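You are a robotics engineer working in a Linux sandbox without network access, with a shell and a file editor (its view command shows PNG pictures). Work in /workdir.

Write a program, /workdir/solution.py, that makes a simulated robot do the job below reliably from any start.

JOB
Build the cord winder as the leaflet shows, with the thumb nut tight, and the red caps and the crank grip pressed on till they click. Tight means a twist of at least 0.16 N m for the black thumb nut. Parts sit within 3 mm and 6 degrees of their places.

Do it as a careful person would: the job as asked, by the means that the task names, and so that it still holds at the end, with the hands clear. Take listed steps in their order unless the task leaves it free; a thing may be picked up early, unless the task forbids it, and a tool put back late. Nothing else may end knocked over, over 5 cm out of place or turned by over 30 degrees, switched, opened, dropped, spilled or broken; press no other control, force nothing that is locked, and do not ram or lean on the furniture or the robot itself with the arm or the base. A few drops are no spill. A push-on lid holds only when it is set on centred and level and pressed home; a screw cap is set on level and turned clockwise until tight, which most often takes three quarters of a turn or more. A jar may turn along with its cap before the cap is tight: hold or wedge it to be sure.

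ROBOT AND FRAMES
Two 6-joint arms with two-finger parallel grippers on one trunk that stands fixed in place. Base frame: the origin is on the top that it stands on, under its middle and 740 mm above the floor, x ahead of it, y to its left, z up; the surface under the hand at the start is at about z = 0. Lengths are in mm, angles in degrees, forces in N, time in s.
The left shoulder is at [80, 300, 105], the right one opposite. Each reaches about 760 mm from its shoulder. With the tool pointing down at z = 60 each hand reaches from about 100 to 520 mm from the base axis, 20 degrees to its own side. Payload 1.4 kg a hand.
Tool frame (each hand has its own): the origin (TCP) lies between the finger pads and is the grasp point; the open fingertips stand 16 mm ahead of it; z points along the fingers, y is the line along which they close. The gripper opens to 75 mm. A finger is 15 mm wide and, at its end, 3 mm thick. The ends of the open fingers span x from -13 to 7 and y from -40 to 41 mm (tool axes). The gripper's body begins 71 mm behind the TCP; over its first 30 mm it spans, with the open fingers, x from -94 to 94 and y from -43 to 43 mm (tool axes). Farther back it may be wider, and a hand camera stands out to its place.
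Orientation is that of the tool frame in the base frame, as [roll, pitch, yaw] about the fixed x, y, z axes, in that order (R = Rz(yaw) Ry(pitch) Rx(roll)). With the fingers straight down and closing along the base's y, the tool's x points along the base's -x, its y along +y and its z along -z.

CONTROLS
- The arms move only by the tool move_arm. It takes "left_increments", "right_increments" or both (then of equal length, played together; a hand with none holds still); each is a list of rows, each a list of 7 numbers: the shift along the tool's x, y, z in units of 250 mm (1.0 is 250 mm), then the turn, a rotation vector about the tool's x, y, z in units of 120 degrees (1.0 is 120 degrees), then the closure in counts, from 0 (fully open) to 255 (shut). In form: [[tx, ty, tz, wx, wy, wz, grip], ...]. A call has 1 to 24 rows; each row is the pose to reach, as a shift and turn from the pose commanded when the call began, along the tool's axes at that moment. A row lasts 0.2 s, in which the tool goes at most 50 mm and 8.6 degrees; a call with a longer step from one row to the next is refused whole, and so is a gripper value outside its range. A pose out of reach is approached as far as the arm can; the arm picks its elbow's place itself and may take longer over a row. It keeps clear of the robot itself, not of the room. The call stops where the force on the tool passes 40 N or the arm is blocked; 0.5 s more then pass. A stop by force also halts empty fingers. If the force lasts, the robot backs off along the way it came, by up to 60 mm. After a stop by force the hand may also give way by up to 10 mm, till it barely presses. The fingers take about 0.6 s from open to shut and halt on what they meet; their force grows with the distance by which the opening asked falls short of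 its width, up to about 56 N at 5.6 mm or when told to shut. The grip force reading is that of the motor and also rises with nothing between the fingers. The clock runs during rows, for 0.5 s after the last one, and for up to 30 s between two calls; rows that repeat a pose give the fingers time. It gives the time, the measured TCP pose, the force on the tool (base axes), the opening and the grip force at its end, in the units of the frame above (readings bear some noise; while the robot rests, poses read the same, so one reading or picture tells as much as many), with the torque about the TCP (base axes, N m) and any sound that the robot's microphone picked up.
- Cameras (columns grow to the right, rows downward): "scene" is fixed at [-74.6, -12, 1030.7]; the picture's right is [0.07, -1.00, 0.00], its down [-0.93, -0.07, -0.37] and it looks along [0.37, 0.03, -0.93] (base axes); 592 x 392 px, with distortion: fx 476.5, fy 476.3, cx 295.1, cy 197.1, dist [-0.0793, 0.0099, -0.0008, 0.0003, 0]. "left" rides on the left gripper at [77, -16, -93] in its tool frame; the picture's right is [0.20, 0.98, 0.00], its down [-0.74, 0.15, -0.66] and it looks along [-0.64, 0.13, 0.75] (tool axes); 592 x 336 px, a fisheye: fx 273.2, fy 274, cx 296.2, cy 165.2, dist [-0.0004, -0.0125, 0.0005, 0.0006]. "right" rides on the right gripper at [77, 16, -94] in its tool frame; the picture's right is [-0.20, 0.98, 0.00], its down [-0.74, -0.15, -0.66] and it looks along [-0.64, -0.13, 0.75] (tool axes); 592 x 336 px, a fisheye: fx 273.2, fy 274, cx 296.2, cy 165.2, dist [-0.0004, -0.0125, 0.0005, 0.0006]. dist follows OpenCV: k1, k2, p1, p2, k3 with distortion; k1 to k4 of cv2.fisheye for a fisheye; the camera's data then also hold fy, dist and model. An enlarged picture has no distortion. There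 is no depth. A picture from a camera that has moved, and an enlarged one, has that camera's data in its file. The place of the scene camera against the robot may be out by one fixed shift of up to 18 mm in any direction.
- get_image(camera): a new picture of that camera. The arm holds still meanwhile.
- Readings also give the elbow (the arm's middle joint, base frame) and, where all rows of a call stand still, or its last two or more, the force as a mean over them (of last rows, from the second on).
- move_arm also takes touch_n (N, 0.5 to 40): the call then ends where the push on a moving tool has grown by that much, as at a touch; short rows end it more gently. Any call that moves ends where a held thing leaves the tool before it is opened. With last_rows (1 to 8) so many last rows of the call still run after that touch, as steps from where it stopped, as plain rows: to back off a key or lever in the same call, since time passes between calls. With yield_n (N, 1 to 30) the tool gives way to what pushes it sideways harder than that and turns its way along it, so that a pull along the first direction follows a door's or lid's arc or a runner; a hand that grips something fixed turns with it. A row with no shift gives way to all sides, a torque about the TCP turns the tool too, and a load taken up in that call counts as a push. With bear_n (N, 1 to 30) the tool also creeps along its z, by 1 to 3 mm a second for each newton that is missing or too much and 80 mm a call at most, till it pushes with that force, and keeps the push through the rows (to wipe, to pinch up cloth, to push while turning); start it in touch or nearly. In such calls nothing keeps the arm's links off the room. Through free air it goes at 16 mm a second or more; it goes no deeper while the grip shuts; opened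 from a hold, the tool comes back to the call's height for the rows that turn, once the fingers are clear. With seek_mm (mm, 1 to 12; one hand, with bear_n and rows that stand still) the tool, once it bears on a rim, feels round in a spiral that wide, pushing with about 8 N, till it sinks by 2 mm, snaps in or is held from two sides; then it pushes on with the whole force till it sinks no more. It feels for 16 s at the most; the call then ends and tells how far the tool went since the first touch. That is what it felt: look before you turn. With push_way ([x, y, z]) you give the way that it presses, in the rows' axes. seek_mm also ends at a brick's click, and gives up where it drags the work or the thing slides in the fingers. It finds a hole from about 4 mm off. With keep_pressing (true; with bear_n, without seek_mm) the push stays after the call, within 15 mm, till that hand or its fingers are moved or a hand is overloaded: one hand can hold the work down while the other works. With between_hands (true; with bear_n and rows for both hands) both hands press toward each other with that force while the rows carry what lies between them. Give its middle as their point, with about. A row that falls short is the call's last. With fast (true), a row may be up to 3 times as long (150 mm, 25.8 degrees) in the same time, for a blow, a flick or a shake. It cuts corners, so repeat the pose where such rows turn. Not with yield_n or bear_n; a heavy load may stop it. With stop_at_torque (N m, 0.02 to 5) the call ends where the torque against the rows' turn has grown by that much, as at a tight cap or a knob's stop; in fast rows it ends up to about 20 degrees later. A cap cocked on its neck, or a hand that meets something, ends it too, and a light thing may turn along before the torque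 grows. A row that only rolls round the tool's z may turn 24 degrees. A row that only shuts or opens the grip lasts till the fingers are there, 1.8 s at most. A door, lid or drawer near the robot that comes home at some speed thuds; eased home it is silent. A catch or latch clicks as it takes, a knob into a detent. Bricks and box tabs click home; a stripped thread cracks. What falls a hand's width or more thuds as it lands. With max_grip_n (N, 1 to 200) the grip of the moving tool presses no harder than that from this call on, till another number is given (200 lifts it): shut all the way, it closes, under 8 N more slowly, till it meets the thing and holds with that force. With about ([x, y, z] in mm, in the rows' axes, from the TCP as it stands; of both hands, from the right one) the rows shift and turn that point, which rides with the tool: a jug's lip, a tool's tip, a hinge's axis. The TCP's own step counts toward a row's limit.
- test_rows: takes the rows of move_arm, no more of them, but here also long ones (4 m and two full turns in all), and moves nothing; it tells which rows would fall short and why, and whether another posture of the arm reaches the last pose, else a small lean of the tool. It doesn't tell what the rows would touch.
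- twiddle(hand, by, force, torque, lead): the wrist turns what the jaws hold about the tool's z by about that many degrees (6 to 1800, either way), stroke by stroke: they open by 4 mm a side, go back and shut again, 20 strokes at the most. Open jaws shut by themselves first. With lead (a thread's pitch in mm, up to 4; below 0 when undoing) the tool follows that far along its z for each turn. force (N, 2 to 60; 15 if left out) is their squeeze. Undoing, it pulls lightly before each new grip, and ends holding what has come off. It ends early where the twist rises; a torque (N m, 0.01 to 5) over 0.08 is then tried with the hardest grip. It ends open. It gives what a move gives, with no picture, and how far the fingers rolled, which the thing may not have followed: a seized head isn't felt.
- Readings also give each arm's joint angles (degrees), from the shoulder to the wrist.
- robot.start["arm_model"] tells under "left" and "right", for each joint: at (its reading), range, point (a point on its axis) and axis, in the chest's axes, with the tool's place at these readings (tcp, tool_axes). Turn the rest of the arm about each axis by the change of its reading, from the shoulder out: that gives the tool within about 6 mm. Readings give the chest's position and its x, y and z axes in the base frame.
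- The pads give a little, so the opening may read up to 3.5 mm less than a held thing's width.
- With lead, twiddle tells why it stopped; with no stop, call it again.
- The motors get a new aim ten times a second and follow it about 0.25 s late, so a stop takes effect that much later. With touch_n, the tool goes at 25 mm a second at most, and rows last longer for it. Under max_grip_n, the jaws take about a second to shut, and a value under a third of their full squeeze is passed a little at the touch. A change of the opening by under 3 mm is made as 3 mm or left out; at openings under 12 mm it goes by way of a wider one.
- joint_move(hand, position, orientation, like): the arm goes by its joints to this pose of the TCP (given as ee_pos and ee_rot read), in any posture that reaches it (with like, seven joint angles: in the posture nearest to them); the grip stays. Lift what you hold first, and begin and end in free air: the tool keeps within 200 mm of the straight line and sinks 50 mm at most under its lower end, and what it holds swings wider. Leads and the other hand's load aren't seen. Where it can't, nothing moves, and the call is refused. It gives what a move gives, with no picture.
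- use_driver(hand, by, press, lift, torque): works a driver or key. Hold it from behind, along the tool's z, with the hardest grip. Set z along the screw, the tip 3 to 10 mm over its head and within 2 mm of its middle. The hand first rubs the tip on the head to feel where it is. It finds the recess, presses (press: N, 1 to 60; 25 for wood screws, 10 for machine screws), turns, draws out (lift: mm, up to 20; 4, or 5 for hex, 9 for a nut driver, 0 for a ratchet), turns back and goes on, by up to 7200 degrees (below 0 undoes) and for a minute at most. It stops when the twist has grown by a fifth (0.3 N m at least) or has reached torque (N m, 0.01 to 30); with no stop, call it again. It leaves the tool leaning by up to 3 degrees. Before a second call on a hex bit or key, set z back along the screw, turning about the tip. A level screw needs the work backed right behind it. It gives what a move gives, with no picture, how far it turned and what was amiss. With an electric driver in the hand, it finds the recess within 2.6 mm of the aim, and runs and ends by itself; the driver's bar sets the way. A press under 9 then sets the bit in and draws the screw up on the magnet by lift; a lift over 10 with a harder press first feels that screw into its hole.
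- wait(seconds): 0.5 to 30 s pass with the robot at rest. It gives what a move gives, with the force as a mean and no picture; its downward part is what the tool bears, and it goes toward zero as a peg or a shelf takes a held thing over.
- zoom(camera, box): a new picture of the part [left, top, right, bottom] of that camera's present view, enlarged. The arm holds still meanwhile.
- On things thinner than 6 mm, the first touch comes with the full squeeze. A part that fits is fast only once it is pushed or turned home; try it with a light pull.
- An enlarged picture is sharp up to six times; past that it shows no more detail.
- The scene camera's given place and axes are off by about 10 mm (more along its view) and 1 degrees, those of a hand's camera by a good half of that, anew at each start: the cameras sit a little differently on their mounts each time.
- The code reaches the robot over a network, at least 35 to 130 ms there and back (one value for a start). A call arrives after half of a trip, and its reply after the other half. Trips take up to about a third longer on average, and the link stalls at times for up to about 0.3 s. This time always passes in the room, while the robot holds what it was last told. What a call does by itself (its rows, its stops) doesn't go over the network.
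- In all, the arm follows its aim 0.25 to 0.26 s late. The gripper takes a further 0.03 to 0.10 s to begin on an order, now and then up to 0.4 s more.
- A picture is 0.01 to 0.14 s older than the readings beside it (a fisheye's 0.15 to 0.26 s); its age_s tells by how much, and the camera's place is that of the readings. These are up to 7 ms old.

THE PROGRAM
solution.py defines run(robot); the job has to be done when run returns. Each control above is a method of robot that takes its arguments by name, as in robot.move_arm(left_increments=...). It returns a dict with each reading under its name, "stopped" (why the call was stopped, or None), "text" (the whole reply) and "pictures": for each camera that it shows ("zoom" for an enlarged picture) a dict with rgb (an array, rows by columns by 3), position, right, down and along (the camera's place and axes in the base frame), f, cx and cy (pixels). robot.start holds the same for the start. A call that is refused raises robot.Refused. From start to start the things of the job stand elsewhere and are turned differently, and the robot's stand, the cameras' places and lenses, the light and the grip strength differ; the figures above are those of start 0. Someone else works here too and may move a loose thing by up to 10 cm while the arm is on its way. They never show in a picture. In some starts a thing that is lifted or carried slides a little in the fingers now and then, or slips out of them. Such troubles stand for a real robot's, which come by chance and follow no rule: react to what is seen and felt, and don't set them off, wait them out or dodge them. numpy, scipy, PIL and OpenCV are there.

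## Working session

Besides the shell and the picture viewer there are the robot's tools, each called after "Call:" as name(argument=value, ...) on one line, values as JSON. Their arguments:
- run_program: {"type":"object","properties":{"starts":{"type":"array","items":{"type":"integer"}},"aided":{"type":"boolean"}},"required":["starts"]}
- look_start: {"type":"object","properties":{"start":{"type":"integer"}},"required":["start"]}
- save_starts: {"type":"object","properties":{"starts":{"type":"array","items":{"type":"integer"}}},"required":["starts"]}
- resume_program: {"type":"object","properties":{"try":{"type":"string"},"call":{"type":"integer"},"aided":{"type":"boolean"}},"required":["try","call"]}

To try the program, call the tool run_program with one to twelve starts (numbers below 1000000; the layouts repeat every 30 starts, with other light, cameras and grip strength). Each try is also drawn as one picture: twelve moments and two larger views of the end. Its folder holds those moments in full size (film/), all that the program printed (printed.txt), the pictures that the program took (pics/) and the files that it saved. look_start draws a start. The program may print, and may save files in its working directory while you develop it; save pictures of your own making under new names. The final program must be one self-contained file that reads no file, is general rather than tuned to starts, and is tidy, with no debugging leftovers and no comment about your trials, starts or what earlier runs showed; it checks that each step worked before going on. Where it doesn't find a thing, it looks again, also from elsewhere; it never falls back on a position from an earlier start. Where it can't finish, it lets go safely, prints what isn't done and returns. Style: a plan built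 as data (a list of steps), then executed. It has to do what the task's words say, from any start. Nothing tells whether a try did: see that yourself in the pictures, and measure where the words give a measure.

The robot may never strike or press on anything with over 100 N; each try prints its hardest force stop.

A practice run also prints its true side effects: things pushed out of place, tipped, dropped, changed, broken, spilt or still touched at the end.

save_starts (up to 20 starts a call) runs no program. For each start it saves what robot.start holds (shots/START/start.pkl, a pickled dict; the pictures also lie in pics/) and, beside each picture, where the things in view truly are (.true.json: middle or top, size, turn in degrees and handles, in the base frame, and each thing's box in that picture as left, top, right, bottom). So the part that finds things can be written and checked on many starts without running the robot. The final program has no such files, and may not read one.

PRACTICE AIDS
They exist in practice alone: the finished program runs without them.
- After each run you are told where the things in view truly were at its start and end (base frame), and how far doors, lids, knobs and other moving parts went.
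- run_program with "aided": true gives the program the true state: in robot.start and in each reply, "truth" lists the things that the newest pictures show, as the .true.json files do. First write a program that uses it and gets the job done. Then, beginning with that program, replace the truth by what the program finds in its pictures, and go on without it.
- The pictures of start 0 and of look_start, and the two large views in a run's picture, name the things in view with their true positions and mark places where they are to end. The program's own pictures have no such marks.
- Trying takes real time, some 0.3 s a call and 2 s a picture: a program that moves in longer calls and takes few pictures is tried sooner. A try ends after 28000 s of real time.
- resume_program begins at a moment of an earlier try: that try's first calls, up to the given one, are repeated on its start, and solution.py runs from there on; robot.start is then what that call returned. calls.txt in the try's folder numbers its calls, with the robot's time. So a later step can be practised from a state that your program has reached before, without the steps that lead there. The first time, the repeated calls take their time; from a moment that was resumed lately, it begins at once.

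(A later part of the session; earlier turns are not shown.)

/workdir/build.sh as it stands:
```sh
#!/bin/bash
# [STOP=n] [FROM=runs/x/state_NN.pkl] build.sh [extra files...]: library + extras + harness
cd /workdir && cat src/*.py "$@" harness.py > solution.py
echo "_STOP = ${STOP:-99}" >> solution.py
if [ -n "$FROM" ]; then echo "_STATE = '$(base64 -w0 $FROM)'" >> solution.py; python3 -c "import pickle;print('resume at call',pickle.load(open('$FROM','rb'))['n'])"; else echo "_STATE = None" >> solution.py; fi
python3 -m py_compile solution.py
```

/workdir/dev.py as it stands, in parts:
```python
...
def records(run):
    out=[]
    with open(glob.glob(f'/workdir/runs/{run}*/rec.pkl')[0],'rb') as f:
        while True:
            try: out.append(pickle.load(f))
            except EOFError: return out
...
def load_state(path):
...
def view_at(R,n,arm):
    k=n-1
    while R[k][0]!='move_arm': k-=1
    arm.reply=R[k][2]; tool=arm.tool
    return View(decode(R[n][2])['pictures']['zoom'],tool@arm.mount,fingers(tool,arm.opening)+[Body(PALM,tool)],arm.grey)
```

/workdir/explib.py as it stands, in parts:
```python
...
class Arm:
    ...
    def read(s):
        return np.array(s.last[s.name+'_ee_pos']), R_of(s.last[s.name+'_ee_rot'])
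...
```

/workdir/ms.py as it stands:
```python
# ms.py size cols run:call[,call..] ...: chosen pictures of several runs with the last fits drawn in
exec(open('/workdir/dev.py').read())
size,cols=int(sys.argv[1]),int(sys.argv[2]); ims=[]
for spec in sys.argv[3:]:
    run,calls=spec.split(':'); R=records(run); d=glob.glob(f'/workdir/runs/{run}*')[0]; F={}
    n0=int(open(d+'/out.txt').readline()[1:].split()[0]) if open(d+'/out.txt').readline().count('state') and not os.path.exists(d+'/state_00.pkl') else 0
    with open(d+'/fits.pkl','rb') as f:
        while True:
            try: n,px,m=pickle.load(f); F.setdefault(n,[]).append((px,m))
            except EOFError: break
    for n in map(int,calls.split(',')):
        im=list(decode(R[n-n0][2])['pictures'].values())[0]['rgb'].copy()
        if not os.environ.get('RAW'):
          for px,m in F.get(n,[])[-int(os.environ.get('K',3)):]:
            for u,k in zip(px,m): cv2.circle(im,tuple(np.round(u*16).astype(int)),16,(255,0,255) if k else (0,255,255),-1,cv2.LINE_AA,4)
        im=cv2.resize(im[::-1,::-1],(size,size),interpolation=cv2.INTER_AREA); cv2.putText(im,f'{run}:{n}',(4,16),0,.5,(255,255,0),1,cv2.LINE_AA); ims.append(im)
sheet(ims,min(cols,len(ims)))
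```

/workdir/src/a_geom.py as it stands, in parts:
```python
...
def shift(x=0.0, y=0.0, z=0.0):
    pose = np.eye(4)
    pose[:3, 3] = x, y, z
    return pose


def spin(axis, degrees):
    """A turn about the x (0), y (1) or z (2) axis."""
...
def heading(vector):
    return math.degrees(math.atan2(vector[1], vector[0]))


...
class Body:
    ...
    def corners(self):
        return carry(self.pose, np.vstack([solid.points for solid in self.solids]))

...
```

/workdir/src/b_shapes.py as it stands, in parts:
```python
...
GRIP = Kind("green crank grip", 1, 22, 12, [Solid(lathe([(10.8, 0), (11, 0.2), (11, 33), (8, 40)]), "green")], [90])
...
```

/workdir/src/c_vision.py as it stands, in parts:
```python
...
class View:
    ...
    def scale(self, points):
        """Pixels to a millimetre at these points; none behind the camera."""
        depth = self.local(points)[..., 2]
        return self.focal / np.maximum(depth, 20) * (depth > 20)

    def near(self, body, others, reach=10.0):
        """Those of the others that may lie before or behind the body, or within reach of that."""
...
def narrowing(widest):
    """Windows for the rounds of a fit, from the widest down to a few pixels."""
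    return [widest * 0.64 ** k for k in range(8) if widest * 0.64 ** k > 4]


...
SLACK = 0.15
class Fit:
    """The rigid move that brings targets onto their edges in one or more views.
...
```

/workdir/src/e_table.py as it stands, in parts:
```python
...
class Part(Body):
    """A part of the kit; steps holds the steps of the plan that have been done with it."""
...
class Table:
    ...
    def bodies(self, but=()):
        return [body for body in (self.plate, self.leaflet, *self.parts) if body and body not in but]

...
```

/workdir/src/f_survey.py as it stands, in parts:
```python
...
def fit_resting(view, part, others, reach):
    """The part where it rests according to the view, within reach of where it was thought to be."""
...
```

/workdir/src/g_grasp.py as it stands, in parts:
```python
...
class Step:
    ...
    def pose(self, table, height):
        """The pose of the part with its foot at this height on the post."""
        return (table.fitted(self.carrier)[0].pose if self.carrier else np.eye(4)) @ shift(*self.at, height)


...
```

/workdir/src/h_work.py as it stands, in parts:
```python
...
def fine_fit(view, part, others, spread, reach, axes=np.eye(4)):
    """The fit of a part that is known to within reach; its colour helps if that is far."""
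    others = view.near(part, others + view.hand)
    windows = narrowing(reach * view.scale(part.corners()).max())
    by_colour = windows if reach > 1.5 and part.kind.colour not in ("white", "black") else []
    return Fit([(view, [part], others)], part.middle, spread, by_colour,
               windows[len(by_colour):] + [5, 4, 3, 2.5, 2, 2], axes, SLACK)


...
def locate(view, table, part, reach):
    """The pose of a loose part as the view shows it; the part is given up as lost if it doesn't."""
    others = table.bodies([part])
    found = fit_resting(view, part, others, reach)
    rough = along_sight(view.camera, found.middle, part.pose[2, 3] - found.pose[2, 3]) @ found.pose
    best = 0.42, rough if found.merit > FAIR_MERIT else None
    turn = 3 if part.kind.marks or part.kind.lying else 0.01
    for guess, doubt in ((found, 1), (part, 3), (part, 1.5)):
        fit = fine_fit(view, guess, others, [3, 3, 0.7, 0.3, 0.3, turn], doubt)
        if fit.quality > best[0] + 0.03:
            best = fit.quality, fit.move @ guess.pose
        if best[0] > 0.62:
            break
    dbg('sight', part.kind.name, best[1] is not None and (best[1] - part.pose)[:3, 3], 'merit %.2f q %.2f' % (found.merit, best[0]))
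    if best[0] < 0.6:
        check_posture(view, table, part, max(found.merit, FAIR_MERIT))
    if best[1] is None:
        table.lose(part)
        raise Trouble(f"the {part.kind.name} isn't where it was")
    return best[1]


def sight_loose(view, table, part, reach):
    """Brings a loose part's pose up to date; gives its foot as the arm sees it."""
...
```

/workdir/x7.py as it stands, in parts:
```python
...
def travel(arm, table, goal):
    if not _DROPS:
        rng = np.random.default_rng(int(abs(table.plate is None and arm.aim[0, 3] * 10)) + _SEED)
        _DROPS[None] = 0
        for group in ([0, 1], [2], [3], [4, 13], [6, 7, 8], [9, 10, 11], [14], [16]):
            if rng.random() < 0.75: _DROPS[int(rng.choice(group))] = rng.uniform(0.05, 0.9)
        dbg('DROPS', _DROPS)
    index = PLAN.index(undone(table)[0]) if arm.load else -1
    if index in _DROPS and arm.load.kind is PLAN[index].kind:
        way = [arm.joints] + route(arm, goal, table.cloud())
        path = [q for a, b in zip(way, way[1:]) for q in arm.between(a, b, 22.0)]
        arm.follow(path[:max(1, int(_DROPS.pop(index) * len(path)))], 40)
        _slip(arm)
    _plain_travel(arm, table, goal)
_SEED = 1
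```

```bash
cd /workdir; for s in 96 98; do echo == $s; n=$(grep 'SABOTAGE green' runs/037_start$s/out.txt | head -1 | sed -E 's/^\[([0-9]*) .*/\1/'); awk -v a=$n '{n=substr($1,2)+0; if (n>=a) print}' runs/037_start$s/out.txt | grep -v 'state \|real time' | cut -c1-170 | head -70; done
```

```text
== 96
[740 1063] SABOTAGE green crank grip [ 130.31 -110.43   77.58]
[744 1067] TRUTH [('grey roller', array([ 21., -85.,  61.]), 180), ('green crank grip', array([ 154., -107.,   11.]), 90)]
[744 1067] TROUBLE the held thing left the tool (practice) 
[745 1067] LOST green crank grip [ 153.18 -107.09   88.35] 
[748 1071] green crank grip 0.38 [ 156. -105.    0.] [ 159.65 -106.05] 0.33 lying 7
[748 1071] ASIDE green crank grip right [ 159.65 -106.05] tilt 7 rating -15.2
[751 1076] sight green crank grip [-0.57 -1.18  0.36] merit 0.38 q 0.69
[753 1078] sight green crank grip [-0.1  -0.45  1.52] merit 0.34 q 0.71
[755 1081] closed 20.8 [-0.25  0.77 -0.12]
[757 1083] held q 0.75 change [ 0.45  1.51 -0.24] [ 0.35 -0.15  1.64] at [24.02  0.03  6.83] lean 89.9 w 20.8
[760 1091] put down green crank grip 1 [  64.55 -295.47    2.33] lean 0.3 bearing 91 tilt 7
[762 1094] TROUBLE the green crank grip had to be moved to get a good hold of it 
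[762 1094] ASIDE green crank grip right [  64.55 -295.47] tilt 45 rating -1.8
[766 1103] sight green crank grip [-0.41  0.79  2.28] merit 0.17 q 0.81
[768 1105] sight green crank grip False merit 0.04 q 0.42
[768 1105] rival 0 [  64.37 -309.41    0.32] 0 0.01
[768 1105] TROUBLE the green crank grip isn't where it was 
[771 1112] green crank grip 0.26 [  54. -288.    0.] [  66.14 -295.38] 0.34 lying 94
[771 1112] ASIDE green crank grip right [  66.14 -295.38] tilt 45 rating -2.9
[774 1118] sight green crank grip [-1.92  0.19  2.4 ] merit 0.14 q 0.78
[776 1120] sight green crank grip False merit 0.03 q 0.42
[776 1120] rival 0 [  68.24 -279.5    -0.29] 0 0.00
[776 1120] TROUBLE the green crank grip isn't where it was 
[779 1126] green crank grip 0.24 [  54. -288.    0.] [  66.8  -295.85] 0.37 lying 89
[779 1126] ASIDE green crank grip right [  66.8  -295.85] tilt 45 rating -1.8
[782 1132] sight green crank grip [-2.81  2.58  2.9 ] merit 0.16 q 0.79
[784 1134] sight green crank grip False merit 0.04 q 0.42
[784 1134] rival 0 [  65.37 -301.03    2.05] -0 0.01
[784 1134] TROUBLE the green crank grip isn't where it was 
[787 1140] green crank grip 0.29 [  54. -288.    0.] [  66.71 -296.13] 0.41 lying 89
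[787 1140] ASIDE green crank grip right [  66.71 -296.13] tilt 45 rating -6.9
[790 1147] sight green crank grip [-2.88  0.84  2.57] merit 0.22 q 0.83
[792 1148] sight green crank grip False merit 0.04 q 0.42
[792 1148] rival 0 [  66.51 -278.99   -0.24] 0 0.00
[792 1148] TROUBLE the green crank grip isn't where it was 
[795 1155] green crank grip 0.26 [  54. -288.    0.] [  67.01 -294.84] 0.39 lying 89
[795 1155] ASIDE green crank grip right [  67.01 -294.84] tilt 45 rating -4.1
[798 1161] sight green crank grip [-3.9  -2.43  1.79] merit 0.18 q 0.81
[800 1163] sight green crank grip [ -5.41 -32.1   -8.14] merit 0.10 q 0.50
[800 1163] rival 0 [  62.06 -303.73    1.14] -0 0.02
[800 1163] TROUBLE the green crank grip has been moved 
[800 1163] ASIDE green crank grip right [  57.7  -329.38] tilt 45 rating -4.3
[803 1166] sight green crank grip False merit 0.10 q 0.42
[803 1166] rival 0 [  67.33 -280.26    0.84] -0 0.02
[803 1166] TROUBLE the green crank grip isn't where it was 
[806 1172] green crank grip 0.22 [  57. -288.    0.] [  67.35 -295.9 ] 0.37 lying 89
[806 1172] ASIDE green crank grip right [  67.35 -295.9 ] tilt 45 rating -2.2
[809 1178] sight green crank grip [-3.41  0.33  2.11] merit 0.20 q 0.79
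[811 1180] sight green crank grip False merit 0.05 q 0.42
[811 1180] rival 0 [  61.59 -304.85    0.75] -0 0.02
[811 1180] TROUBLE the green crank grip isn't where it was 
[814 1186] green crank grip 0.25 [  54. -288.    0.] [  66.84 -295.6 ] 0.37 lying 93
[814 1186] ASIDE green crank grip right [  66.84 -295.6 ] tilt 45 rating -3.0
[817 1193] sight green crank grip [-3.29 -3.31  1.49] merit 0.04 q 0.82
[819 1194] sight green crank grip False merit 0.08 q 0.42
[819 1194] rival 0 [  66.23 -290.51   -0.17] 0 0.01
[819 1194] TROUBLE the green crank grip isn't where it was 
== 98
[615 898] SABOTAGE green crank grip [ 162.09 -118.7    58.07]
[619 902] TRUTH [('green crank grip', array([ 143., -123.,   11.]), 90)]
[619 902] TROUBLE the held thing left the tool (practice) 
[620 902] LOST green crank grip [ 157.37 -120.36   90.64] 
[623 905] green crank grip 0.39 [ 156. -120.    0.] [ 142.8  -123.41] 0.54 lying -164
[624 905] ASIDE green crank grip right [ 142.8  -123.41] tilt 27 rating -12.2
[627 910] sight green crank grip [-0.43 -1.2   1.63] merit 0.53 q 0.83
[629 911] sight green crank grip [ 0.18 -0.34  1.92] merit 0.16 q 0.77
[631 914] closed 20.9 [0.23 0.27 0.43]
[633 915] held q 0.80 change [-0.46  0.03 -0.47] [-0.28 -0.56  0.1 ] at [-21.08  -0.28  22.28] lean 90.2 w 20.9
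[637 923] put down green crank grip 1 [  49.02 -280.73    2.49] lean 0.3 bearing -6 tilt 26
[639 926] TROUBLE the green crank grip had to be moved to get a good hold of it 
[640 926] ASIDE green crank grip right [  49.02 -280.73] tilt 45 rating -0.2
[643 929] sight green crank grip [4.12 0.9  2.45] merit 0.45 q 0.82
[645 930] sight green crank grip [ 36.25 -10.25  -7.17] merit 0.44 q 0.55
[645 930] rival 1 [  89.1  -289.42   -7.1 ] 177 0.40
[645 930] TROUBLE the green crank grip has been moved 
[646 930] ASIDE green crank grip right [  89.4  -290.08] tilt 45 rating -0.0
[649 934] sight green crank grip False merit 0.18 q 0.42
[649 934] rival 1 [  50.83 -278.51   -0.35] 178 0.16
[649 934] TROUBLE the green crank grip isn't where it was 
[652 938] green crank grip 0.41 [  69. -282.    0.] [  51.11 -279.32] 0.57 lying 174
[653 938] ASIDE green crank grip right [  51.11 -279.32] tilt 45 rating -0.4
[656 942] sight green crank grip [ 2.23 -1.63  2.4 ] merit 0.44 q 0.87
[658 944] sight green crank grip [ 35.01 -10.44  -6.21] merit 0.39 q 0.54
[658 944] rival 1 [  88.25 -291.36   -6.43] 176 0.40
[658 944] TROUBLE the green crank grip has been moved 
[659 944] ASIDE green crank grip right [  88.35 -291.39] tilt 45 rating -0.4
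[662 947] sight green crank grip [-31.57  11.34  -1.15] merit 0.18 q 0.50
[662 947] rival 0 [  31.1  -274.41    1.01] -0 0.04
[662 947] TROUBLE the green crank grip has been moved 
[663 947] ASIDE green crank grip right [  56.78 -280.05] tilt 45 rating -0.0
[666 951] sight green crank grip [-4.55  0.91  2.49] merit 0.39 q 0.85
[668 952] sight green crank grip [ 37.39 -10.5   -6.98] merit 0.44 q 0.51
[668 952] rival 1 [  89.54 -289.62   -7.21] 168 0.44
[668 952] TROUBLE the green crank grip has been moved 
[669 952] ASIDE green crank grip right [  89.61 -289.64] tilt 45 rating -0.3
[672 955] sight green crank grip False merit 0.10 q 0.42
[672 955] rival 1 [  50.62 -278.12   -0.38] -180 0.14
[672 955] TROUBLE the green crank grip isn't where it was 
[675 960] green crank grip 0.41 [  69. -282.    0.] [  51.04 -279.05] 0.55 lying 175
[676 960] ASIDE green crank grip right [  51.04 -279.05] tilt 45 rating -0.2
[679 964] sight green crank grip [ 2.1  -1.18  2.86] merit 0.45 q 0.86
[681 966] sight green crank grip [35.93 -9.66 -6.21] merit 0.43 q 0.54
[681 966] rival 1 [  89.39 -290.74   -6.67] 168 0.42
[681 966] TROUBLE the green crank grip has been moved 
[682 966] ASIDE green crank grip right [  89.08 -289.89] tilt 45 rating -0.0
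[685 969] sight green crank grip False merit 0.15 q 0.42
[685 969] rival 0 [  39.27 -275.46   -1.  ] -0 0.06
[685 969] TROUBLE the green crank grip isn't where it was 
```

```bash
cd /workdir && python3 ms.py 330 4 037_start96:766,768,774,776 037_start98:643,645,656,658 && echo done
```

```text
done
```

View /workdir/tmp/a.png

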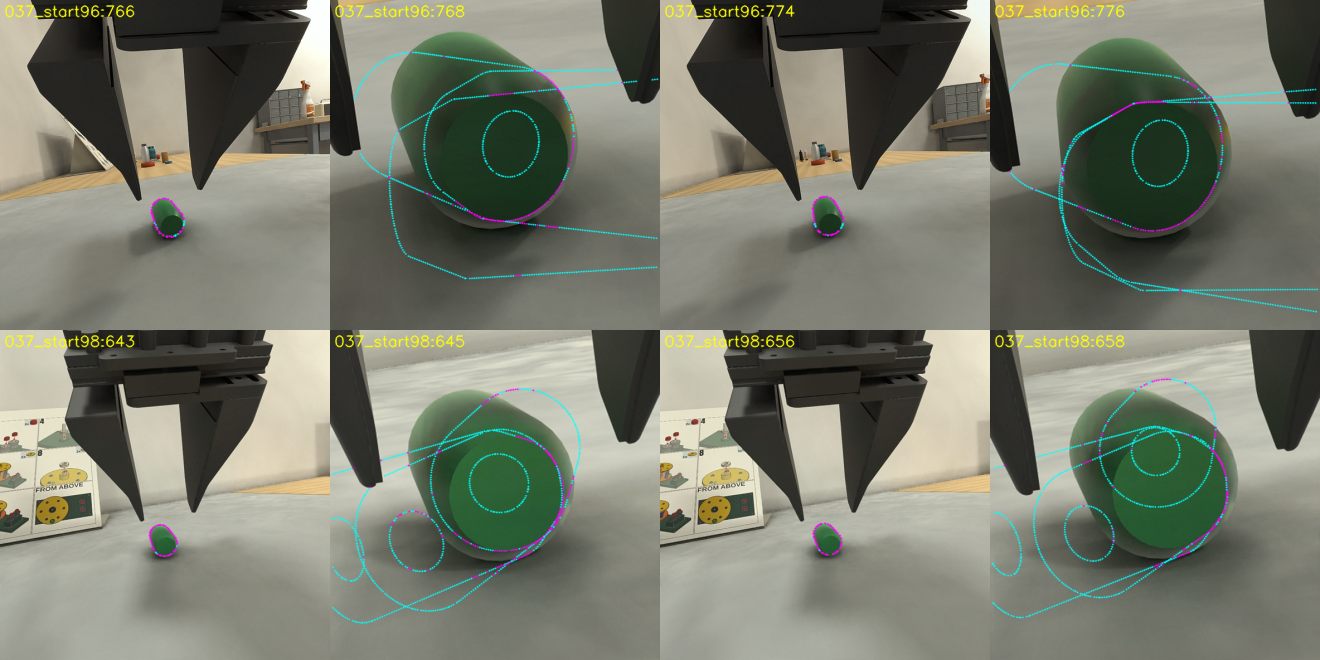

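```bash
cd /workdir && cat > t27.py <<'E'
exec(open('/workdir/dev.py').read())
for run,cases in (('037_start96',[(766,768),(774,776),(782,784),(790,792),(798,800),(809,811)]),('037_start98',[(643,645),(656,658),(666,668),(679,681)])):
    R=records(run); arms,table=load_state(f'runs/{run}/state_16.pkl'); arm=arms[1]
    others=[b for b in table.bodies() if getattr(b,'kind',None) is None or b.kind.upright is not GRIP]
    at=(66.5,-295.5,90) if '96' in run else (51,-279,175)
    for a,b in cases:
        v=view_at(R,a,arm); p=Part(GRIP.postures[1],shift(*at[:2])@spin(2,at[2]))
        found=fit_resting(v,p,others,20); f=fine_fit(v,found,others,[3,3,.7,.3,.3,3],1); pose=f.move@found.pose
        flat=Part(p.kind,shift(*pose[:2,3])@spin(2,heading(pose[:2,0]))); seen=Part(p.kind,pose)
        v=view_at(R,b,arm); out=[]
        for g in (flat,seen):
          for reach in (1.5,3):
            w=narrowing(reach*v.scale(g.corners()).max())
            F=Fit([(v,[g],v.near(g,others+v.hand))],g.middle,[3,3,.7,.3,.3,3],[],w+[5,4,3,2.5,2,2],np.eye(4),SLACK)
            out.append('%.2f %s'%(F.quality,((F.move@g.pose)-pose)[:3,3].round(1)))
        print(a,'q %.2f'%f.quality,pose[:3,3],'|',' | '.join(out))
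E
python3 t27.py
for s in 94 99 91; do echo == $s; grep -A12 'SABOTAGE' runs/037_start$s/out.txt | cut -c1-170 | head -14; done
```

```text
766 q 0.81 [  64.15 -294.74    2.26] | 0.15 [-0.5  0.7 -1.5] | 0.94 [0.4 0.2 1.9] | 0.48 [0.5 0.6 2. ] | 0.68 [0.7 2.3 2.3]
774 q 0.84 [  63.97 -301.11   -0.09] | 0.96 [1.  6.6 2.8] | 0.96 [1.  6.7 2.8] | 0.95 [1.  6.3 2.8] | 0.95 [1.  6.3 2.8]
782 q 0.81 [  63.21 -297.02    1.73] | 0.32 [ 0.1 -4.4 -1.3] | 0.26 [ 0.8 -4.4  0.3] | 0.05 [1.6 1.4 0.3] | 0.05 [1.5 1.3 0.3]
790 q 0.77 [  63.33 -297.43    1.89] | 0.43 [ 0.3 -3.6 -1.2] | 0.18 [ 0.2 -5.  -0.1] | 0.58 [1.2 4.3 1.3] | 0.93 [1.2 3.6 1.3]
798 q 0.77 [  63.15 -297.14    1.67] | 0.36 [ 0.5 -4.4 -1.4] | 0.97 [1.6 3.5 1.4] | 0.22 [1.7 3.1 1.2] | 0.22 [1.7 3.2 1.3]
809 q 0.77 [  63.43 -297.78    1.54] | 0.29 [ 0. -5. -1.] | 0.79 [1.1 4.3 1.6] | 0.03 [ 0.8  0.7 -0.1] | 0.03 [ 0.8  0.7 -0.2]
643 q 0.82 [  53.25 -279.85    2.42] | 0.42 [ 4.7 -0.6 -2. ] | 0.95 [-4.8  1.2  0.9] | 0.95 [-6.3  1.5  1.2] | 0.95 [-6.3  1.5  1.2]
656 q 0.87 [  53.36 -280.9     2.19] | 0.41 [ 1.8 -0.4 -0.8] | 0.96 [-5.2  0.8  1.1] | 0.96 [-6.5  1.2  1.4] | 0.95 [-6.5  1.2  1.4]
666 q 0.85 [  52.29 -279.16    2.2 ] | 0.46 [ 3.8 -0.7 -1.4] | 0.96 [-4.1  0.7  1. ] | 0.92 [-5.3  1.   1.2] | 0.92 [-5.3  1.   1.2]
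679 q 0.84 [  53.15 -280.22    2.49] | 0.47 [ 5.  -1.1 -2. ] | 0.93 [-4.6  0.5  0.8] | 0.93 [-6.3  0.9  1.1] | 0.93 [-6.3  0.9  1.1]
== 94
[87 100] SABOTAGE grey roller [117.32 -59.18  83.08]
[91 104] TRUTH [('grey roller', array([ 112., -109.,   16.]), 90)]
[91 104] TROUBLE the held thing left the tool (practice) 
[91 104] state 1 saved at call 91
[92 104] LOST grey roller [114.74 -60.7  107.63] 
[95 107] grey roller 0.39 [  96. -105.    0.] [ 111.96 -110.58] 0.39 lying -123
[95 107] TROUBLE no hand can take the grey roller 
[95 107] state 1 saved at call 95
[95 107] TROUBLE no hand can take the grey roller 
[95 107] state 1 saved at call 95
[95 107] TROUBLE no hand can take the grey roller 
[95 107] state 1 saved at call 95
[95 107] TROUBLE no hand can take the grey roller 
== 99
[96 108] SABOTAGE grey roller [  82.08 -147.76   90.33]
[100 112] TRUTH [('grey roller', array([  55., -151.,   17.]), 90)]
[100 112] TROUBLE the held thing left the tool (practice) 
[100 112] state 1 saved at call 100
[101 112] LOST grey roller [  77.82 -148.8   119.35] 
[104 114] grey roller 0.41 [  42. -147.    0.] [  59.48 -151.93] 0.42 lying 14
[104 114] TROUBLE no hand can take the grey roller 
[104 114] state 1 saved at call 104
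[104 114] TROUBLE no hand can take the grey roller 
[104 114] state 1 saved at call 104
[104 114] TROUBLE no hand can take the grey roller 
[104 114] state 1 saved at call 104
[104 114] TROUBLE no hand can take the grey roller 
== 91
[93 110] SABOTAGE grey roller [  81.4  -129.5    96.65]
[97 115] TRUTH [('grey roller', array([  28., -570.,   17.]), 90)]
[97 115] TROUBLE the held thing left the tool (practice) 
[97 115] state 1 saved at call 97
[98 115] LOST grey roller [  77.78 -130.32  123.87] 
[101 118] grey roller 0.13 [ -13.9 -130.    15.1] [  11.52 -122.14] 0.01 
[104 122] grey roller 0.27 [261. -84.   0.] [245.65 -83.07] 0.18 lying -19
[104 122] grey roller 0.24 [279. -78.   0.] [252.14 -70.47] 0.13 
[104 122] grey roller 0.23 [243. -87.   0.] [250.32 -70.58] 0.1 
[104 122] grey roller 0.18 [327. -51.   0.] [405.56 -34.22] 0.05 
[104 122] grey roller 0.17 [297. -81.   0.] [345.5 -74.3] 0.09 
[104 122] grey roller 0.15 [309. -60.   0.] [253.33 -80.48] 0.16 lying 180
[104 122] grey roller 0.14 [312. -90.   0.] [345.45 -74.48] 0.09 
```

```bash
cd /workdir && python3 - <<'E'
p='src/h_work.py'; s=open(p).read()
s=s.replace('''    by_colour = windows if reach > 1.5 and part.kind.colour not in ("white", "black") else []
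''','''    plain = part.kind.colour in ("white", "black") or part.kind.lying
    by_colour = windows if reach > 1.5 and not plain else []
''')
s=s.replace('for guess, doubt in ((found, 1), (part, 3), (part, 1.5)):','for guess, doubt in ((found, 1), (part, 3), (part, 1.5), (part, 5)):')
open(p,'w').write(s)
E
cat > t27.py <<'E'
exec(open('/workdir/dev.py').read())
for run,cases in (('037_start96',[(766,768),(774,776),(782,784),(790,792),(798,800),(809,811)]),('037_start98',[(643,645),(656,658),(666,668),(679,681)])):
    R=records(run); arms,table=load_state(f'runs/{run}/state_16.pkl'); arm=arms[1]
    at=(66.5,-295.5,90) if '96' in run else (51,-279,175)
    for a,b in cases:
        p=Part(GRIP.postures[1],shift(*at[:2])@spin(2,at[2])); table.parts=[q for q in table.parts if q.kind.upright is not GRIP]+[p]
        try: sight_loose(view_at(R,a,arm),table,p,20); sight_loose(view_at(R,b,arm),table,p,5)
        except Trouble as t: print(t)
E
python3 t27.py
```

```text
sight green crank grip [-2.35  0.76  2.26] merit 0.19 q 0.81
sight green crank grip [0.39 0.16 4.12] merit 0.08 q 0.94
sight green crank grip [-2.53 -5.61 -0.09] merit 0.11 q 0.84
sight green crank grip [0.98 6.67 2.76] merit 0.03 q 0.96
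sight green crank grip [-3.29 -1.52  1.73] merit 0.17 q 0.81
sight green crank grip False merit 0.03 q 0.42
rival 0 [  65.44 -299.83   -0.13] 0 0.00
the green crank grip isn't where it was
sight green crank grip [-3.17 -1.93  1.89] merit 0.23 q 0.77
sight green crank grip False merit 0.03 q 0.42
rival 0 [  70.61 -278.29    0.81] 0 0.00
the green crank grip isn't where it was
sight green crank grip [-3.35 -1.64  1.67] merit 0.19 q 0.77
sight green crank grip [1.61 3.46 3.11] merit 0.11 q 0.97
sight green crank grip [-3.07 -2.28  1.54] merit 0.22 q 0.77
sight green crank grip [1.13 4.3  3.1 ] merit 0.05 q 0.79
sight green crank grip [ 2.25 -0.85  2.42] merit 0.44 q 0.82
sight green crank grip [-4.8   1.19  3.3 ] merit 0.42 q 0.95
sight green crank grip [ 2.36 -1.9   2.19] merit 0.43 q 0.87
sight green crank grip [-5.24  0.84  3.3 ] merit 0.39 q 0.96
sight green crank grip [ 1.29 -0.16  2.2 ] merit 0.41 q 0.85
sight green crank grip [-4.08  0.68  3.17] merit 0.43 q 0.96
sight green crank grip [ 2.15 -1.22  2.49] merit 0.45 q 0.84
sight green crank grip [-4.63  0.51  3.31] merit 0.42 q 0.93
```

```bash
cd /workdir && sed -i 's/for group in (\[0, 1\], \[2\], \[3\], \[4, 13\], \[6, 7, 8\], \[9, 10, 11\], \[14\], \[16\]):/for group in ([2, 3], [4], [6, 7, 8, 9, 10, 11], [13, 14], [16]):/; s/^_SEED = 1/_SEED = 2/' x7.py && grep -n 'for group\|_SEED' x7.py && ./build.sh x7.py && du -sh runs && df -h /workdir | tail -1
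```

```text
11:        rng = np.random.default_rng(int(abs(table.plate is None and arm.aim[0, 3] * 10)) + _SEED)
13:        for group in ([2, 3], [4], [6, 7, 8, 9, 10, 11], [13, 14], [16]):
23:_SEED = 2
6.5G	runs
/dev/vda        252G  8.4G   73G  11% /
```

Call:
run_program(starts=[96,98,100,102,104,106], aided=true)

```text
start 96: the program ran to its end; ended at 181 s after 147 calls; force stops 0; side effects: none; picture: runs/038_start96/film.png
truly, at the start (base frame, mm): orange disc middle [276.0, 236.0, 16.0], turned -72.0 degrees; yellow disc middle [312.0, -354.0, 14.0], turned -82.0 degrees; white ring middle [475.0, 44.0, 5.0], turned -81.0 degrees; white ring middle [492.0, -15.0, 5.0], turned -76.0 degrees; blue peg middle [436.0, 245.0, 31.0], turned -95.0 degrees; blue peg middle [412.0, 202.0, 31.0], turned -74.0 degrees; blue peg middle [374.0, 106.0, 31.0], turned -116.0 degrees; blue peg middle [402.0, 330.0, 31.0], turned -100.0 degrees; blue peg middle [469.0, 127.0, 31.0], turned -84.0 degrees; blue peg middle [514.0, 92.0, 31.0], turned -69.0 degrees; grey roller middle [443.0, -234.0, 15.0], turned -109.0 degrees; grey roller middle [573.0, -203.0, 15.0], turned -66.0 degrees; black thumb nut middle [466.0, -84.0, 9.0], turned -121.0 degrees; green crank grip middle [454.0, -176.0, 20.0], turned -117.0 degrees; red cap middle [443.0, -325.0, 8.0], turned -76.0 degrees; red cap middle [511.0, -226.0, 8.0], turned -68.0 degrees
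truly, at the end (base frame, mm): orange disc middle [276.0, 236.0, 16.0], turned -72.0 degrees; yellow disc middle [312.0, -354.0, 14.0], turned -82.0 degrees; white ring middle [475.0, 44.0, 5.0], turned -81.0 degrees; white ring middle [492.0, -15.0, 5.0], turned -76.0 degrees; blue peg middle [436.0, 245.0, 31.0], turned -95.0 degrees; blue peg middle [412.0, 202.0, 31.0], turned -74.0 degrees; blue peg middle [374.0, 106.0, 31.0], turned -116.0 degrees; blue peg middle [402.0, 330.0, 31.0], turned -100.0 degrees; blue peg middle [469.0, 127.0, 31.0], turned -84.0 degrees; blue peg middle [514.0, 92.0, 31.0], turned -69.0 degrees; grey roller middle [354.0, -145.0, 61.0], turned -90.0 degrees; grey roller middle [312.0, -145.0, 61.0], turned -83.0 degrees; black thumb nut middle [466.0, -84.0, 9.0], turned -121.0 degrees; green crank grip middle [454.0, -176.0, 20.0], turned -117.0 degrees; red cap middle [354.0, -145.0, 85.0], turned -44.0 degrees; red cap middle [462.0, -197.0, 9.0], turned -46.0 degrees
red cap 2: the held thing left the tool (practice)
red cap 2: no hand can take the red cap
red cap 2: no hand can take the red cap
red cap 2: no hand can take the red cap
red cap 2: no hand can take the red cap
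red cap 2: no hand can take the red cap
red cap 2: no hand can take the red cap
red cap 2: no hand can take the red cap
red cap 2: no hand can take the red cap
red cap 2: no hand can take the red cap
Not done: red cap 2, lower white ring, orange disc, blue peg 1, blue peg 2, blue peg 3, blue peg 4, blue peg 5, blue peg 6, yellow disc, upper white ring, thumb nut on the shaft, thumb nut tight, green crank grip

start 98: the program ran to its end; ended at 1068 s after 720 calls; force stops 0; side effects: none; picture: runs/038_start98/film.png
truly, at the start (base frame, mm): orange disc middle [223.0, 208.0, 16.0], turned -108.0 degrees; yellow disc middle [239.0, -339.0, 14.0], turned -114.0 degrees; white ring middle [487.0, 38.0, 5.0], turned -104.0 degrees; white ring middle [432.0, 6.0, 5.0], turned -89.0 degrees; blue peg middle [362.0, 251.0, 31.0], turned -119.0 degrees; blue peg middle [431.0, 195.0, 31.0], turned -100.0 degrees; blue peg middle [450.0, 97.0, 31.0], turned -59.0 degrees; blue peg middle [434.0, 154.0, 31.0], turned -111.0 degrees; blue peg middle [490.0, 206.0, 31.0], turned -116.0 degrees; blue peg middle [517.0, 85.0, 31.0], turned -98.0 degrees; grey roller middle [464.0, -233.0, 15.0], turned -115.0 degrees; grey roller middle [388.0, -335.0, 15.0], turned -88.0 degrees; black thumb nut middle [459.0, -85.0, 9.0], turned -113.0 degrees; green crank grip middle [496.0, -177.0, 20.0], turned -64.0 degrees; red cap middle [471.0, -305.0, 8.0], turned -83.0 degrees; red cap middle [520.0, -324.0, 8.0], turned -99.0 degrees
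truly, at the end (base frame, mm): orange disc middle [334.0, -5.0, 46.0], turned -148.0 degrees; yellow disc middle [333.0, -5.0, 102.0], turned -88.0 degrees; white ring middle [333.0, -5.0, 121.0], turned -112.0 degrees; white ring middle [333.0, -5.0, 25.0], turned -33.0 degrees; blue peg middle [380.0, -29.0, 69.0], turned -116.0 degrees; blue peg middle [336.0, -57.0, 69.0], turned -147.0 degrees; blue peg middle [290.0, -33.0, 69.0], turned -77.0 degrees; blue peg middle [378.0, 23.0, 69.0], turned -152.0 degrees; blue peg middle [332.0, 47.0, 69.0], turned -118.0 degrees; blue peg middle [288.0, 19.0, 69.0], turned -163.0 degrees; grey roller middle [312.0, -145.0, 61.0], turned -113.0 degrees; grey roller middle [354.0, -145.0, 61.0], turned -53.0 degrees; black thumb nut middle [333.0, -5.0, 136.0], turned -134.0 degrees; green crank grip middle [273.0, -7.0, 116.0], turned 96.0 degrees; red cap middle [354.0, -145.0, 85.0], turned -54.0 degrees; red cap middle [312.0, -145.0, 85.0], turned -65.0 degrees
red cap 2: the held thing left the tool (practice)
lower white ring: the held thing left the tool (practice)
yellow disc: the right arm was stopped: stopped in row 4 (right hand): the held thing left the tool; the commanded pose is now the measured one
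green crank grip: the held thing left the tool (practice)
green crank grip: the green crank grip had to be moved to get a good hold of it
green crank grip: the green crank grip had to be moved to get a good hold of it
The cord winder is built.

start 100: the program ran to its end; ended at 1539 s after 1188 calls; force stops 0; side effects: none; picture: runs/038_start100/film.png
truly, at the start (base frame, mm): orange disc middle [289.0, 231.0, 16.0], turned -86.0 degrees; yellow disc middle [285.0, -308.0, 14.0], turned -115.0 degrees; white ring middle [491.0, 70.0, 5.0], turned -101.0 degrees; white ring middle [432.0, 59.0, 5.0], turned -90.0 degrees; blue peg middle [547.0, 222.0, 31.0], turned -81.0 degrees; blue peg middle [445.0, 221.0, 31.0], turned -116.0 degrees; blue peg middle [402.0, 185.0, 31.0], turned -123.0 degrees; blue peg middle [485.0, 230.0, 31.0], turned -94.0 degrees; blue peg middle [424.0, 128.0, 31.0], turned -116.0 degrees; blue peg middle [382.0, 110.0, 31.0], turned -80.0 degrees; grey roller middle [507.0, -174.0, 15.0], turned -67.0 degrees; grey roller middle [437.0, -284.0, 15.0], turned -110.0 degrees; black thumb nut middle [493.0, -76.0, 9.0], turned -78.0 degrees; green crank grip middle [423.0, -209.0, 20.0], turned -99.0 degrees; red cap middle [491.0, -233.0, 8.0], turned -89.0 degrees; red cap middle [571.0, -333.0, 8.0], turned -63.0 degrees
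truly, at the end (base frame, mm): orange disc middle [333.0, -5.0, 46.0], turned -89.0 degrees; yellow disc middle [333.0, -5.0, 102.0], turned -89.0 degrees; white ring middle [333.0, -5.0, 121.0], turned -122.0 degrees; white ring middle [333.0, -5.0, 25.0], turned -100.0 degrees; blue peg middle [332.0, 47.0, 69.0], turned -98.0 degrees; blue peg middle [333.0, -57.0, 69.0], turned -126.0 degrees; blue peg middle [287.0, 20.0, 69.0], turned 108.0 degrees; blue peg middle [288.0, -32.0, 69.0], turned -141.0 degrees; blue peg middle [377.0, 21.0, 69.0], turned -161.0 degrees; blue peg middle [378.0, -30.0, 69.0], turned -54.0 degrees; grey roller middle [312.0, -145.0, 61.0], turned -70.0 degrees; grey roller middle [354.0, -145.0, 61.0], turned -84.0 degrees; black thumb nut middle [333.0, -5.0, 136.0], turned -87.0 degrees; green crank grip middle [524.0, -625.0, 11.0], turned 109.0 degrees; red cap middle [354.0, -145.0, 85.0], turned -70.0 degrees; red cap middle [312.0, -145.0, 85.0], turned -23.0 degrees
red cap 2: the held thing left the tool (practice)
lower white ring: the held thing left the tool (practice)
blue peg 2: the held thing left the tool (practice)
blue peg 6: the blue peg had to be moved to get a good hold of it
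green crank grip: the held thing left the tool (practice)
green crank grip: no green crank grip is to be found
green crank grip: no green crank grip is to be found
green crank grip: no green crank grip is to be found
green crank grip: no green crank grip is to be found
green crank grip: no green crank grip is to be found
green crank grip: no green crank grip is to be found
green crank grip: no green crank grip is to be found
green crank grip: no green crank grip is to be found
green crank grip: no green crank grip is to be found
Not done: green crank grip

start 102: the program ran to its end; ended at 828 s after 636 calls; force stops 0; side effects: none; picture: runs/038_start102/film.png
truly, at the start (base frame, mm): orange disc middle [253.0, 195.0, 16.0], turned -101.0 degrees; yellow disc middle [250.0, -352.0, 14.0], turned -122.0 degrees; white ring middle [463.0, 66.0, 5.0], turned -103.0 degrees; white ring middle [450.0, 1.0, 5.0], turned -106.0 degrees; blue peg middle [398.0, 306.0, 31.0], turned -82.0 degrees; blue peg middle [446.0, 204.0, 31.0], turned -82.0 degrees; blue peg middle [403.0, 130.0, 31.0], turned -59.0 degrees; blue peg middle [491.0, 300.0, 31.0], turned -81.0 degrees; blue peg middle [461.0, 113.0, 31.0], turned -118.0 degrees; blue peg middle [447.0, 164.0, 31.0], turned -82.0 degrees; grey roller middle [395.0, -222.0, 15.0], turned -90.0 degrees; grey roller middle [413.0, -339.0, 15.0], turned -95.0 degrees; black thumb nut middle [489.0, -119.0, 9.0], turned -98.0 degrees; green crank grip middle [498.0, -170.0, 20.0], turned -84.0 degrees; red cap middle [468.0, -304.0, 8.0], turned -126.0 degrees; red cap middle [454.0, -203.0, 8.0], turned -77.0 degrees
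truly, at the end (base frame, mm): orange disc middle [333.0, -5.0, 46.0], turned -85.0 degrees; yellow disc middle [333.0, -5.0, 102.0], turned -25.0 degrees; white ring middle [388.0, 14.0, 103.0], turned -115.0 degrees; white ring middle [333.0, -5.0, 25.0], turned -88.0 degrees; blue peg middle [379.0, -27.0, 69.0], turned -97.0 degrees; blue peg middle [375.0, 24.0, 69.0], turned -140.0 degrees; blue peg middle [337.0, -57.0, 69.0], turned -93.0 degrees; blue peg middle [328.0, 46.0, 69.0], turned -95.0 degrees; blue peg middle [285.0, 17.0, 69.0], turned -149.0 degrees; blue peg middle [290.0, -35.0, 69.0], turned -108.0 degrees; grey roller middle [354.0, -145.0, 61.0], turned -106.0 degrees; grey roller middle [312.0, -145.0, 61.0], turned -77.0 degrees; black thumb nut middle [489.0, -119.0, 9.0], turned -98.0 degrees; green crank grip middle [498.0, -170.0, 20.0], turned -84.0 degrees; red cap middle [312.0, -145.0, 85.0], turned -93.0 degrees; red cap middle [354.0, -145.0, 85.0], turned -64.0 degrees
lower white ring: the held thing left the tool (practice)
blue peg 6: the held thing left the tool (practice)
upper white ring: the held thing left the tool (practice)
upper white ring: the white ring isn't where it was
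upper white ring: the white ring isn't where it was
upper white ring: the white ring isn't where it was
upper white ring: the white ring isn't where it was
upper white ring: the white ring isn't where it was
upper white ring: the white ring isn't where it was
upper white ring: the white ring isn't where it was
upper white ring: the white ring isn't where it was
upper white ring: the white ring isn't where it was
Not done: upper white ring, thumb nut on the shaft, thumb nut tight, green crank grip

start 104: the program ran to its end; ended at 1557 s after 1217 calls; force stops 0; side effects: none; picture: runs/038_start104/film.png
truly, at the start (base frame, mm): orange disc middle [270.0, 211.0, 16.0], turned -65.0 degrees; yellow disc middle [254.0, -352.0, 14.0], turned -88.0 degrees; white ring middle [450.0, 35.0, 5.0], turned -72.0 degrees; white ring middle [445.0, -38.0, 5.0], turned -95.0 degrees; blue peg middle [457.0, 227.0, 31.0], turned -90.0 degrees; blue peg middle [403.0, 110.0, 31.0], turned -94.0 degrees; blue peg middle [500.0, 15.0, 31.0], turned -86.0 degrees; blue peg middle [501.0, 271.0, 31.0], turned -110.0 degrees; blue peg middle [460.0, 173.0, 31.0], turned -105.0 degrees; blue peg middle [449.0, 108.0, 31.0], turned -83.0 degrees; grey roller middle [522.0, -170.0, 15.0], turned -51.0 degrees; grey roller middle [423.0, -355.0, 15.0], turned -96.0 degrees; black thumb nut middle [473.0, -89.0, 9.0], turned -90.0 degrees; green crank grip middle [444.0, -196.0, 20.0], turned -109.0 degrees; red cap middle [545.0, -233.0, 8.0], turned -103.0 degrees; red cap middle [389.0, -224.0, 8.0], turned -123.0 degrees
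truly, at the end (base frame, mm): orange disc middle [333.0, -5.0, 46.0], turned -89.0 degrees; yellow disc middle [333.0, -5.0, 102.0], turned -29.0 degrees; white ring middle [333.0, -5.0, 25.0], turned -96.0 degrees; white ring middle [333.0, -5.0, 121.0], turned -120.0 degrees; blue peg middle [333.0, -57.0, 69.0], turned -142.0 degrees; blue peg middle [378.0, -30.0, 69.0], turned -69.0 degrees; blue peg middle [287.0, 20.0, 69.0], turned -84.0 degrees; blue peg middle [331.0, 47.0, 69.0], turned -129.0 degrees; blue peg middle [377.0, 22.0, 69.0], turned -158.0 degrees; blue peg middle [288.0, -32.0, 69.0], turned -111.0 degrees; grey roller middle [312.0, -145.0, 61.0], turned -54.0 degrees; grey roller middle [354.0, -145.0, 61.0], turned -58.0 degrees; black thumb nut middle [333.0, -5.0, 136.0], turned -99.0 degrees; green crank grip middle [720.0, -176.0, 11.0], turned 174.0 degrees; red cap middle [312.0, -145.0, 85.0], turned -111.0 degrees; red cap middle [354.0, -145.0, 85.0], turned -107.0 degrees
red cap 2: the held thing left the tool (practice)
red cap 2: the red cap doesn't rest as it seemed to
red cap 2: the red cap had to be moved to get a good hold of it
red cap 2: the red cap had to be moved to get a good hold of it
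lower white ring: the held thing left the tool (practice)
lower white ring: the white ring can't be made out in the right hand
upper white ring: the held thing left the tool (practice)
green crank grip: the held thing left the tool (practice)
green crank grip: no green crank grip is to be found
green crank grip: no green crank grip is to be found
green crank grip: no green crank grip is to be found
green crank grip: no green crank grip is to be found
green crank grip: no green crank grip is to be found
green crank grip: no green crank grip is to be found
green crank grip: no green crank grip is to be found
green crank grip: no green crank grip is to be found
green crank grip: no green crank grip is to be found
Not done: green crank grip

start 106: the program ran to its end; ended at 1384 s after 1049 calls; force stops 0; side effects: none; picture: runs/038_start106/film.png
truly, at the start (base frame, mm): orange disc middle [293.0, 233.0, 16.0], turned -122.0 degrees; yellow disc middle [230.0, -324.0, 14.0], turned -112.0 degrees; white ring middle [508.0, -25.0, 5.0], turned -99.0 degrees; white ring middle [461.0, 32.0, 5.0], turned -92.0 degrees; blue peg middle [428.0, 259.0, 31.0], turned -78.0 degrees; blue peg middle [462.0, 179.0, 31.0], turned -65.0 degrees; blue peg middle [454.0, 137.0, 31.0], turned -94.0 degrees; blue peg middle [572.0, 182.0, 31.0], turned -106.0 degrees; blue peg middle [514.0, 235.0, 31.0], turned -66.0 degrees; blue peg middle [532.0, 156.0, 31.0], turned -112.0 degrees; grey roller middle [448.0, -236.0, 15.0], turned -71.0 degrees; grey roller middle [385.0, -358.0, 15.0], turned -111.0 degrees; black thumb nut middle [465.0, -89.0, 9.0], turned -71.0 degrees; green crank grip middle [384.0, -253.0, 20.0], turned -123.0 degrees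; red cap middle [397.0, -306.0, 8.0], turned -86.0 degrees; red cap middle [436.0, -355.0, 8.0], turned -110.0 degrees
truly, at the end (base frame, mm): orange disc middle [333.0, -5.0, 46.0], turned -149.0 degrees; yellow disc middle [333.0, -5.0, 102.0], turned -28.0 degrees; white ring middle [371.0, -3.0, 101.0], turned -93.0 degrees; white ring middle [333.0, -5.0, 25.0], turned -98.0 degrees; blue peg middle [378.0, -30.0, 69.0], turned -76.0 degrees; blue peg middle [334.0, -57.0, 69.0], turned -108.0 degrees; blue peg middle [377.0, 22.0, 69.0], turned -142.0 degrees; blue peg middle [287.0, 20.0, 69.0], turned -124.0 degrees; blue peg middle [289.0, -32.0, 69.0], turned -112.0 degrees; blue peg middle [331.0, 47.0, 69.0], turned -110.0 degrees; grey roller middle [312.0, -145.0, 61.0], turned -69.0 degrees; grey roller middle [354.0, -145.0, 61.0], turned -74.0 degrees; black thumb nut middle [465.0, -89.0, 9.0], turned -71.0 degrees; green crank grip middle [384.0, -253.0, 20.0], turned -123.0 degrees; red cap middle [354.0, -145.0, 85.0], turned -55.0 degrees; red cap middle [312.0, -145.0, 85.0], turned -119.0 degrees
red cap 2: the held thing left the tool (practice)
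red cap 2: the red cap doesn't rest as it seemed to
red cap 2: the red cap had to be moved to get a good hold of it
lower white ring: the held thing left the tool (practice)
blue peg 5: the held thing left the tool (practice)
upper white ring: the held thing left the tool (practice)
upper white ring: no white ring is to be found
upper white ring: no white ring is to be found
upper white ring: no white ring is to be found
upper white ring: no white ring is to be found
upper white ring: no white ring is to be found
upper white ring: no white ring is to be found
upper white ring: no white ring is to be found
upper white ring: no white ring is to be found
upper white ring: no white ring is to be found
Not done: upper white ring, thumb nut on the shaft, thumb nut tight, green crank grip
```

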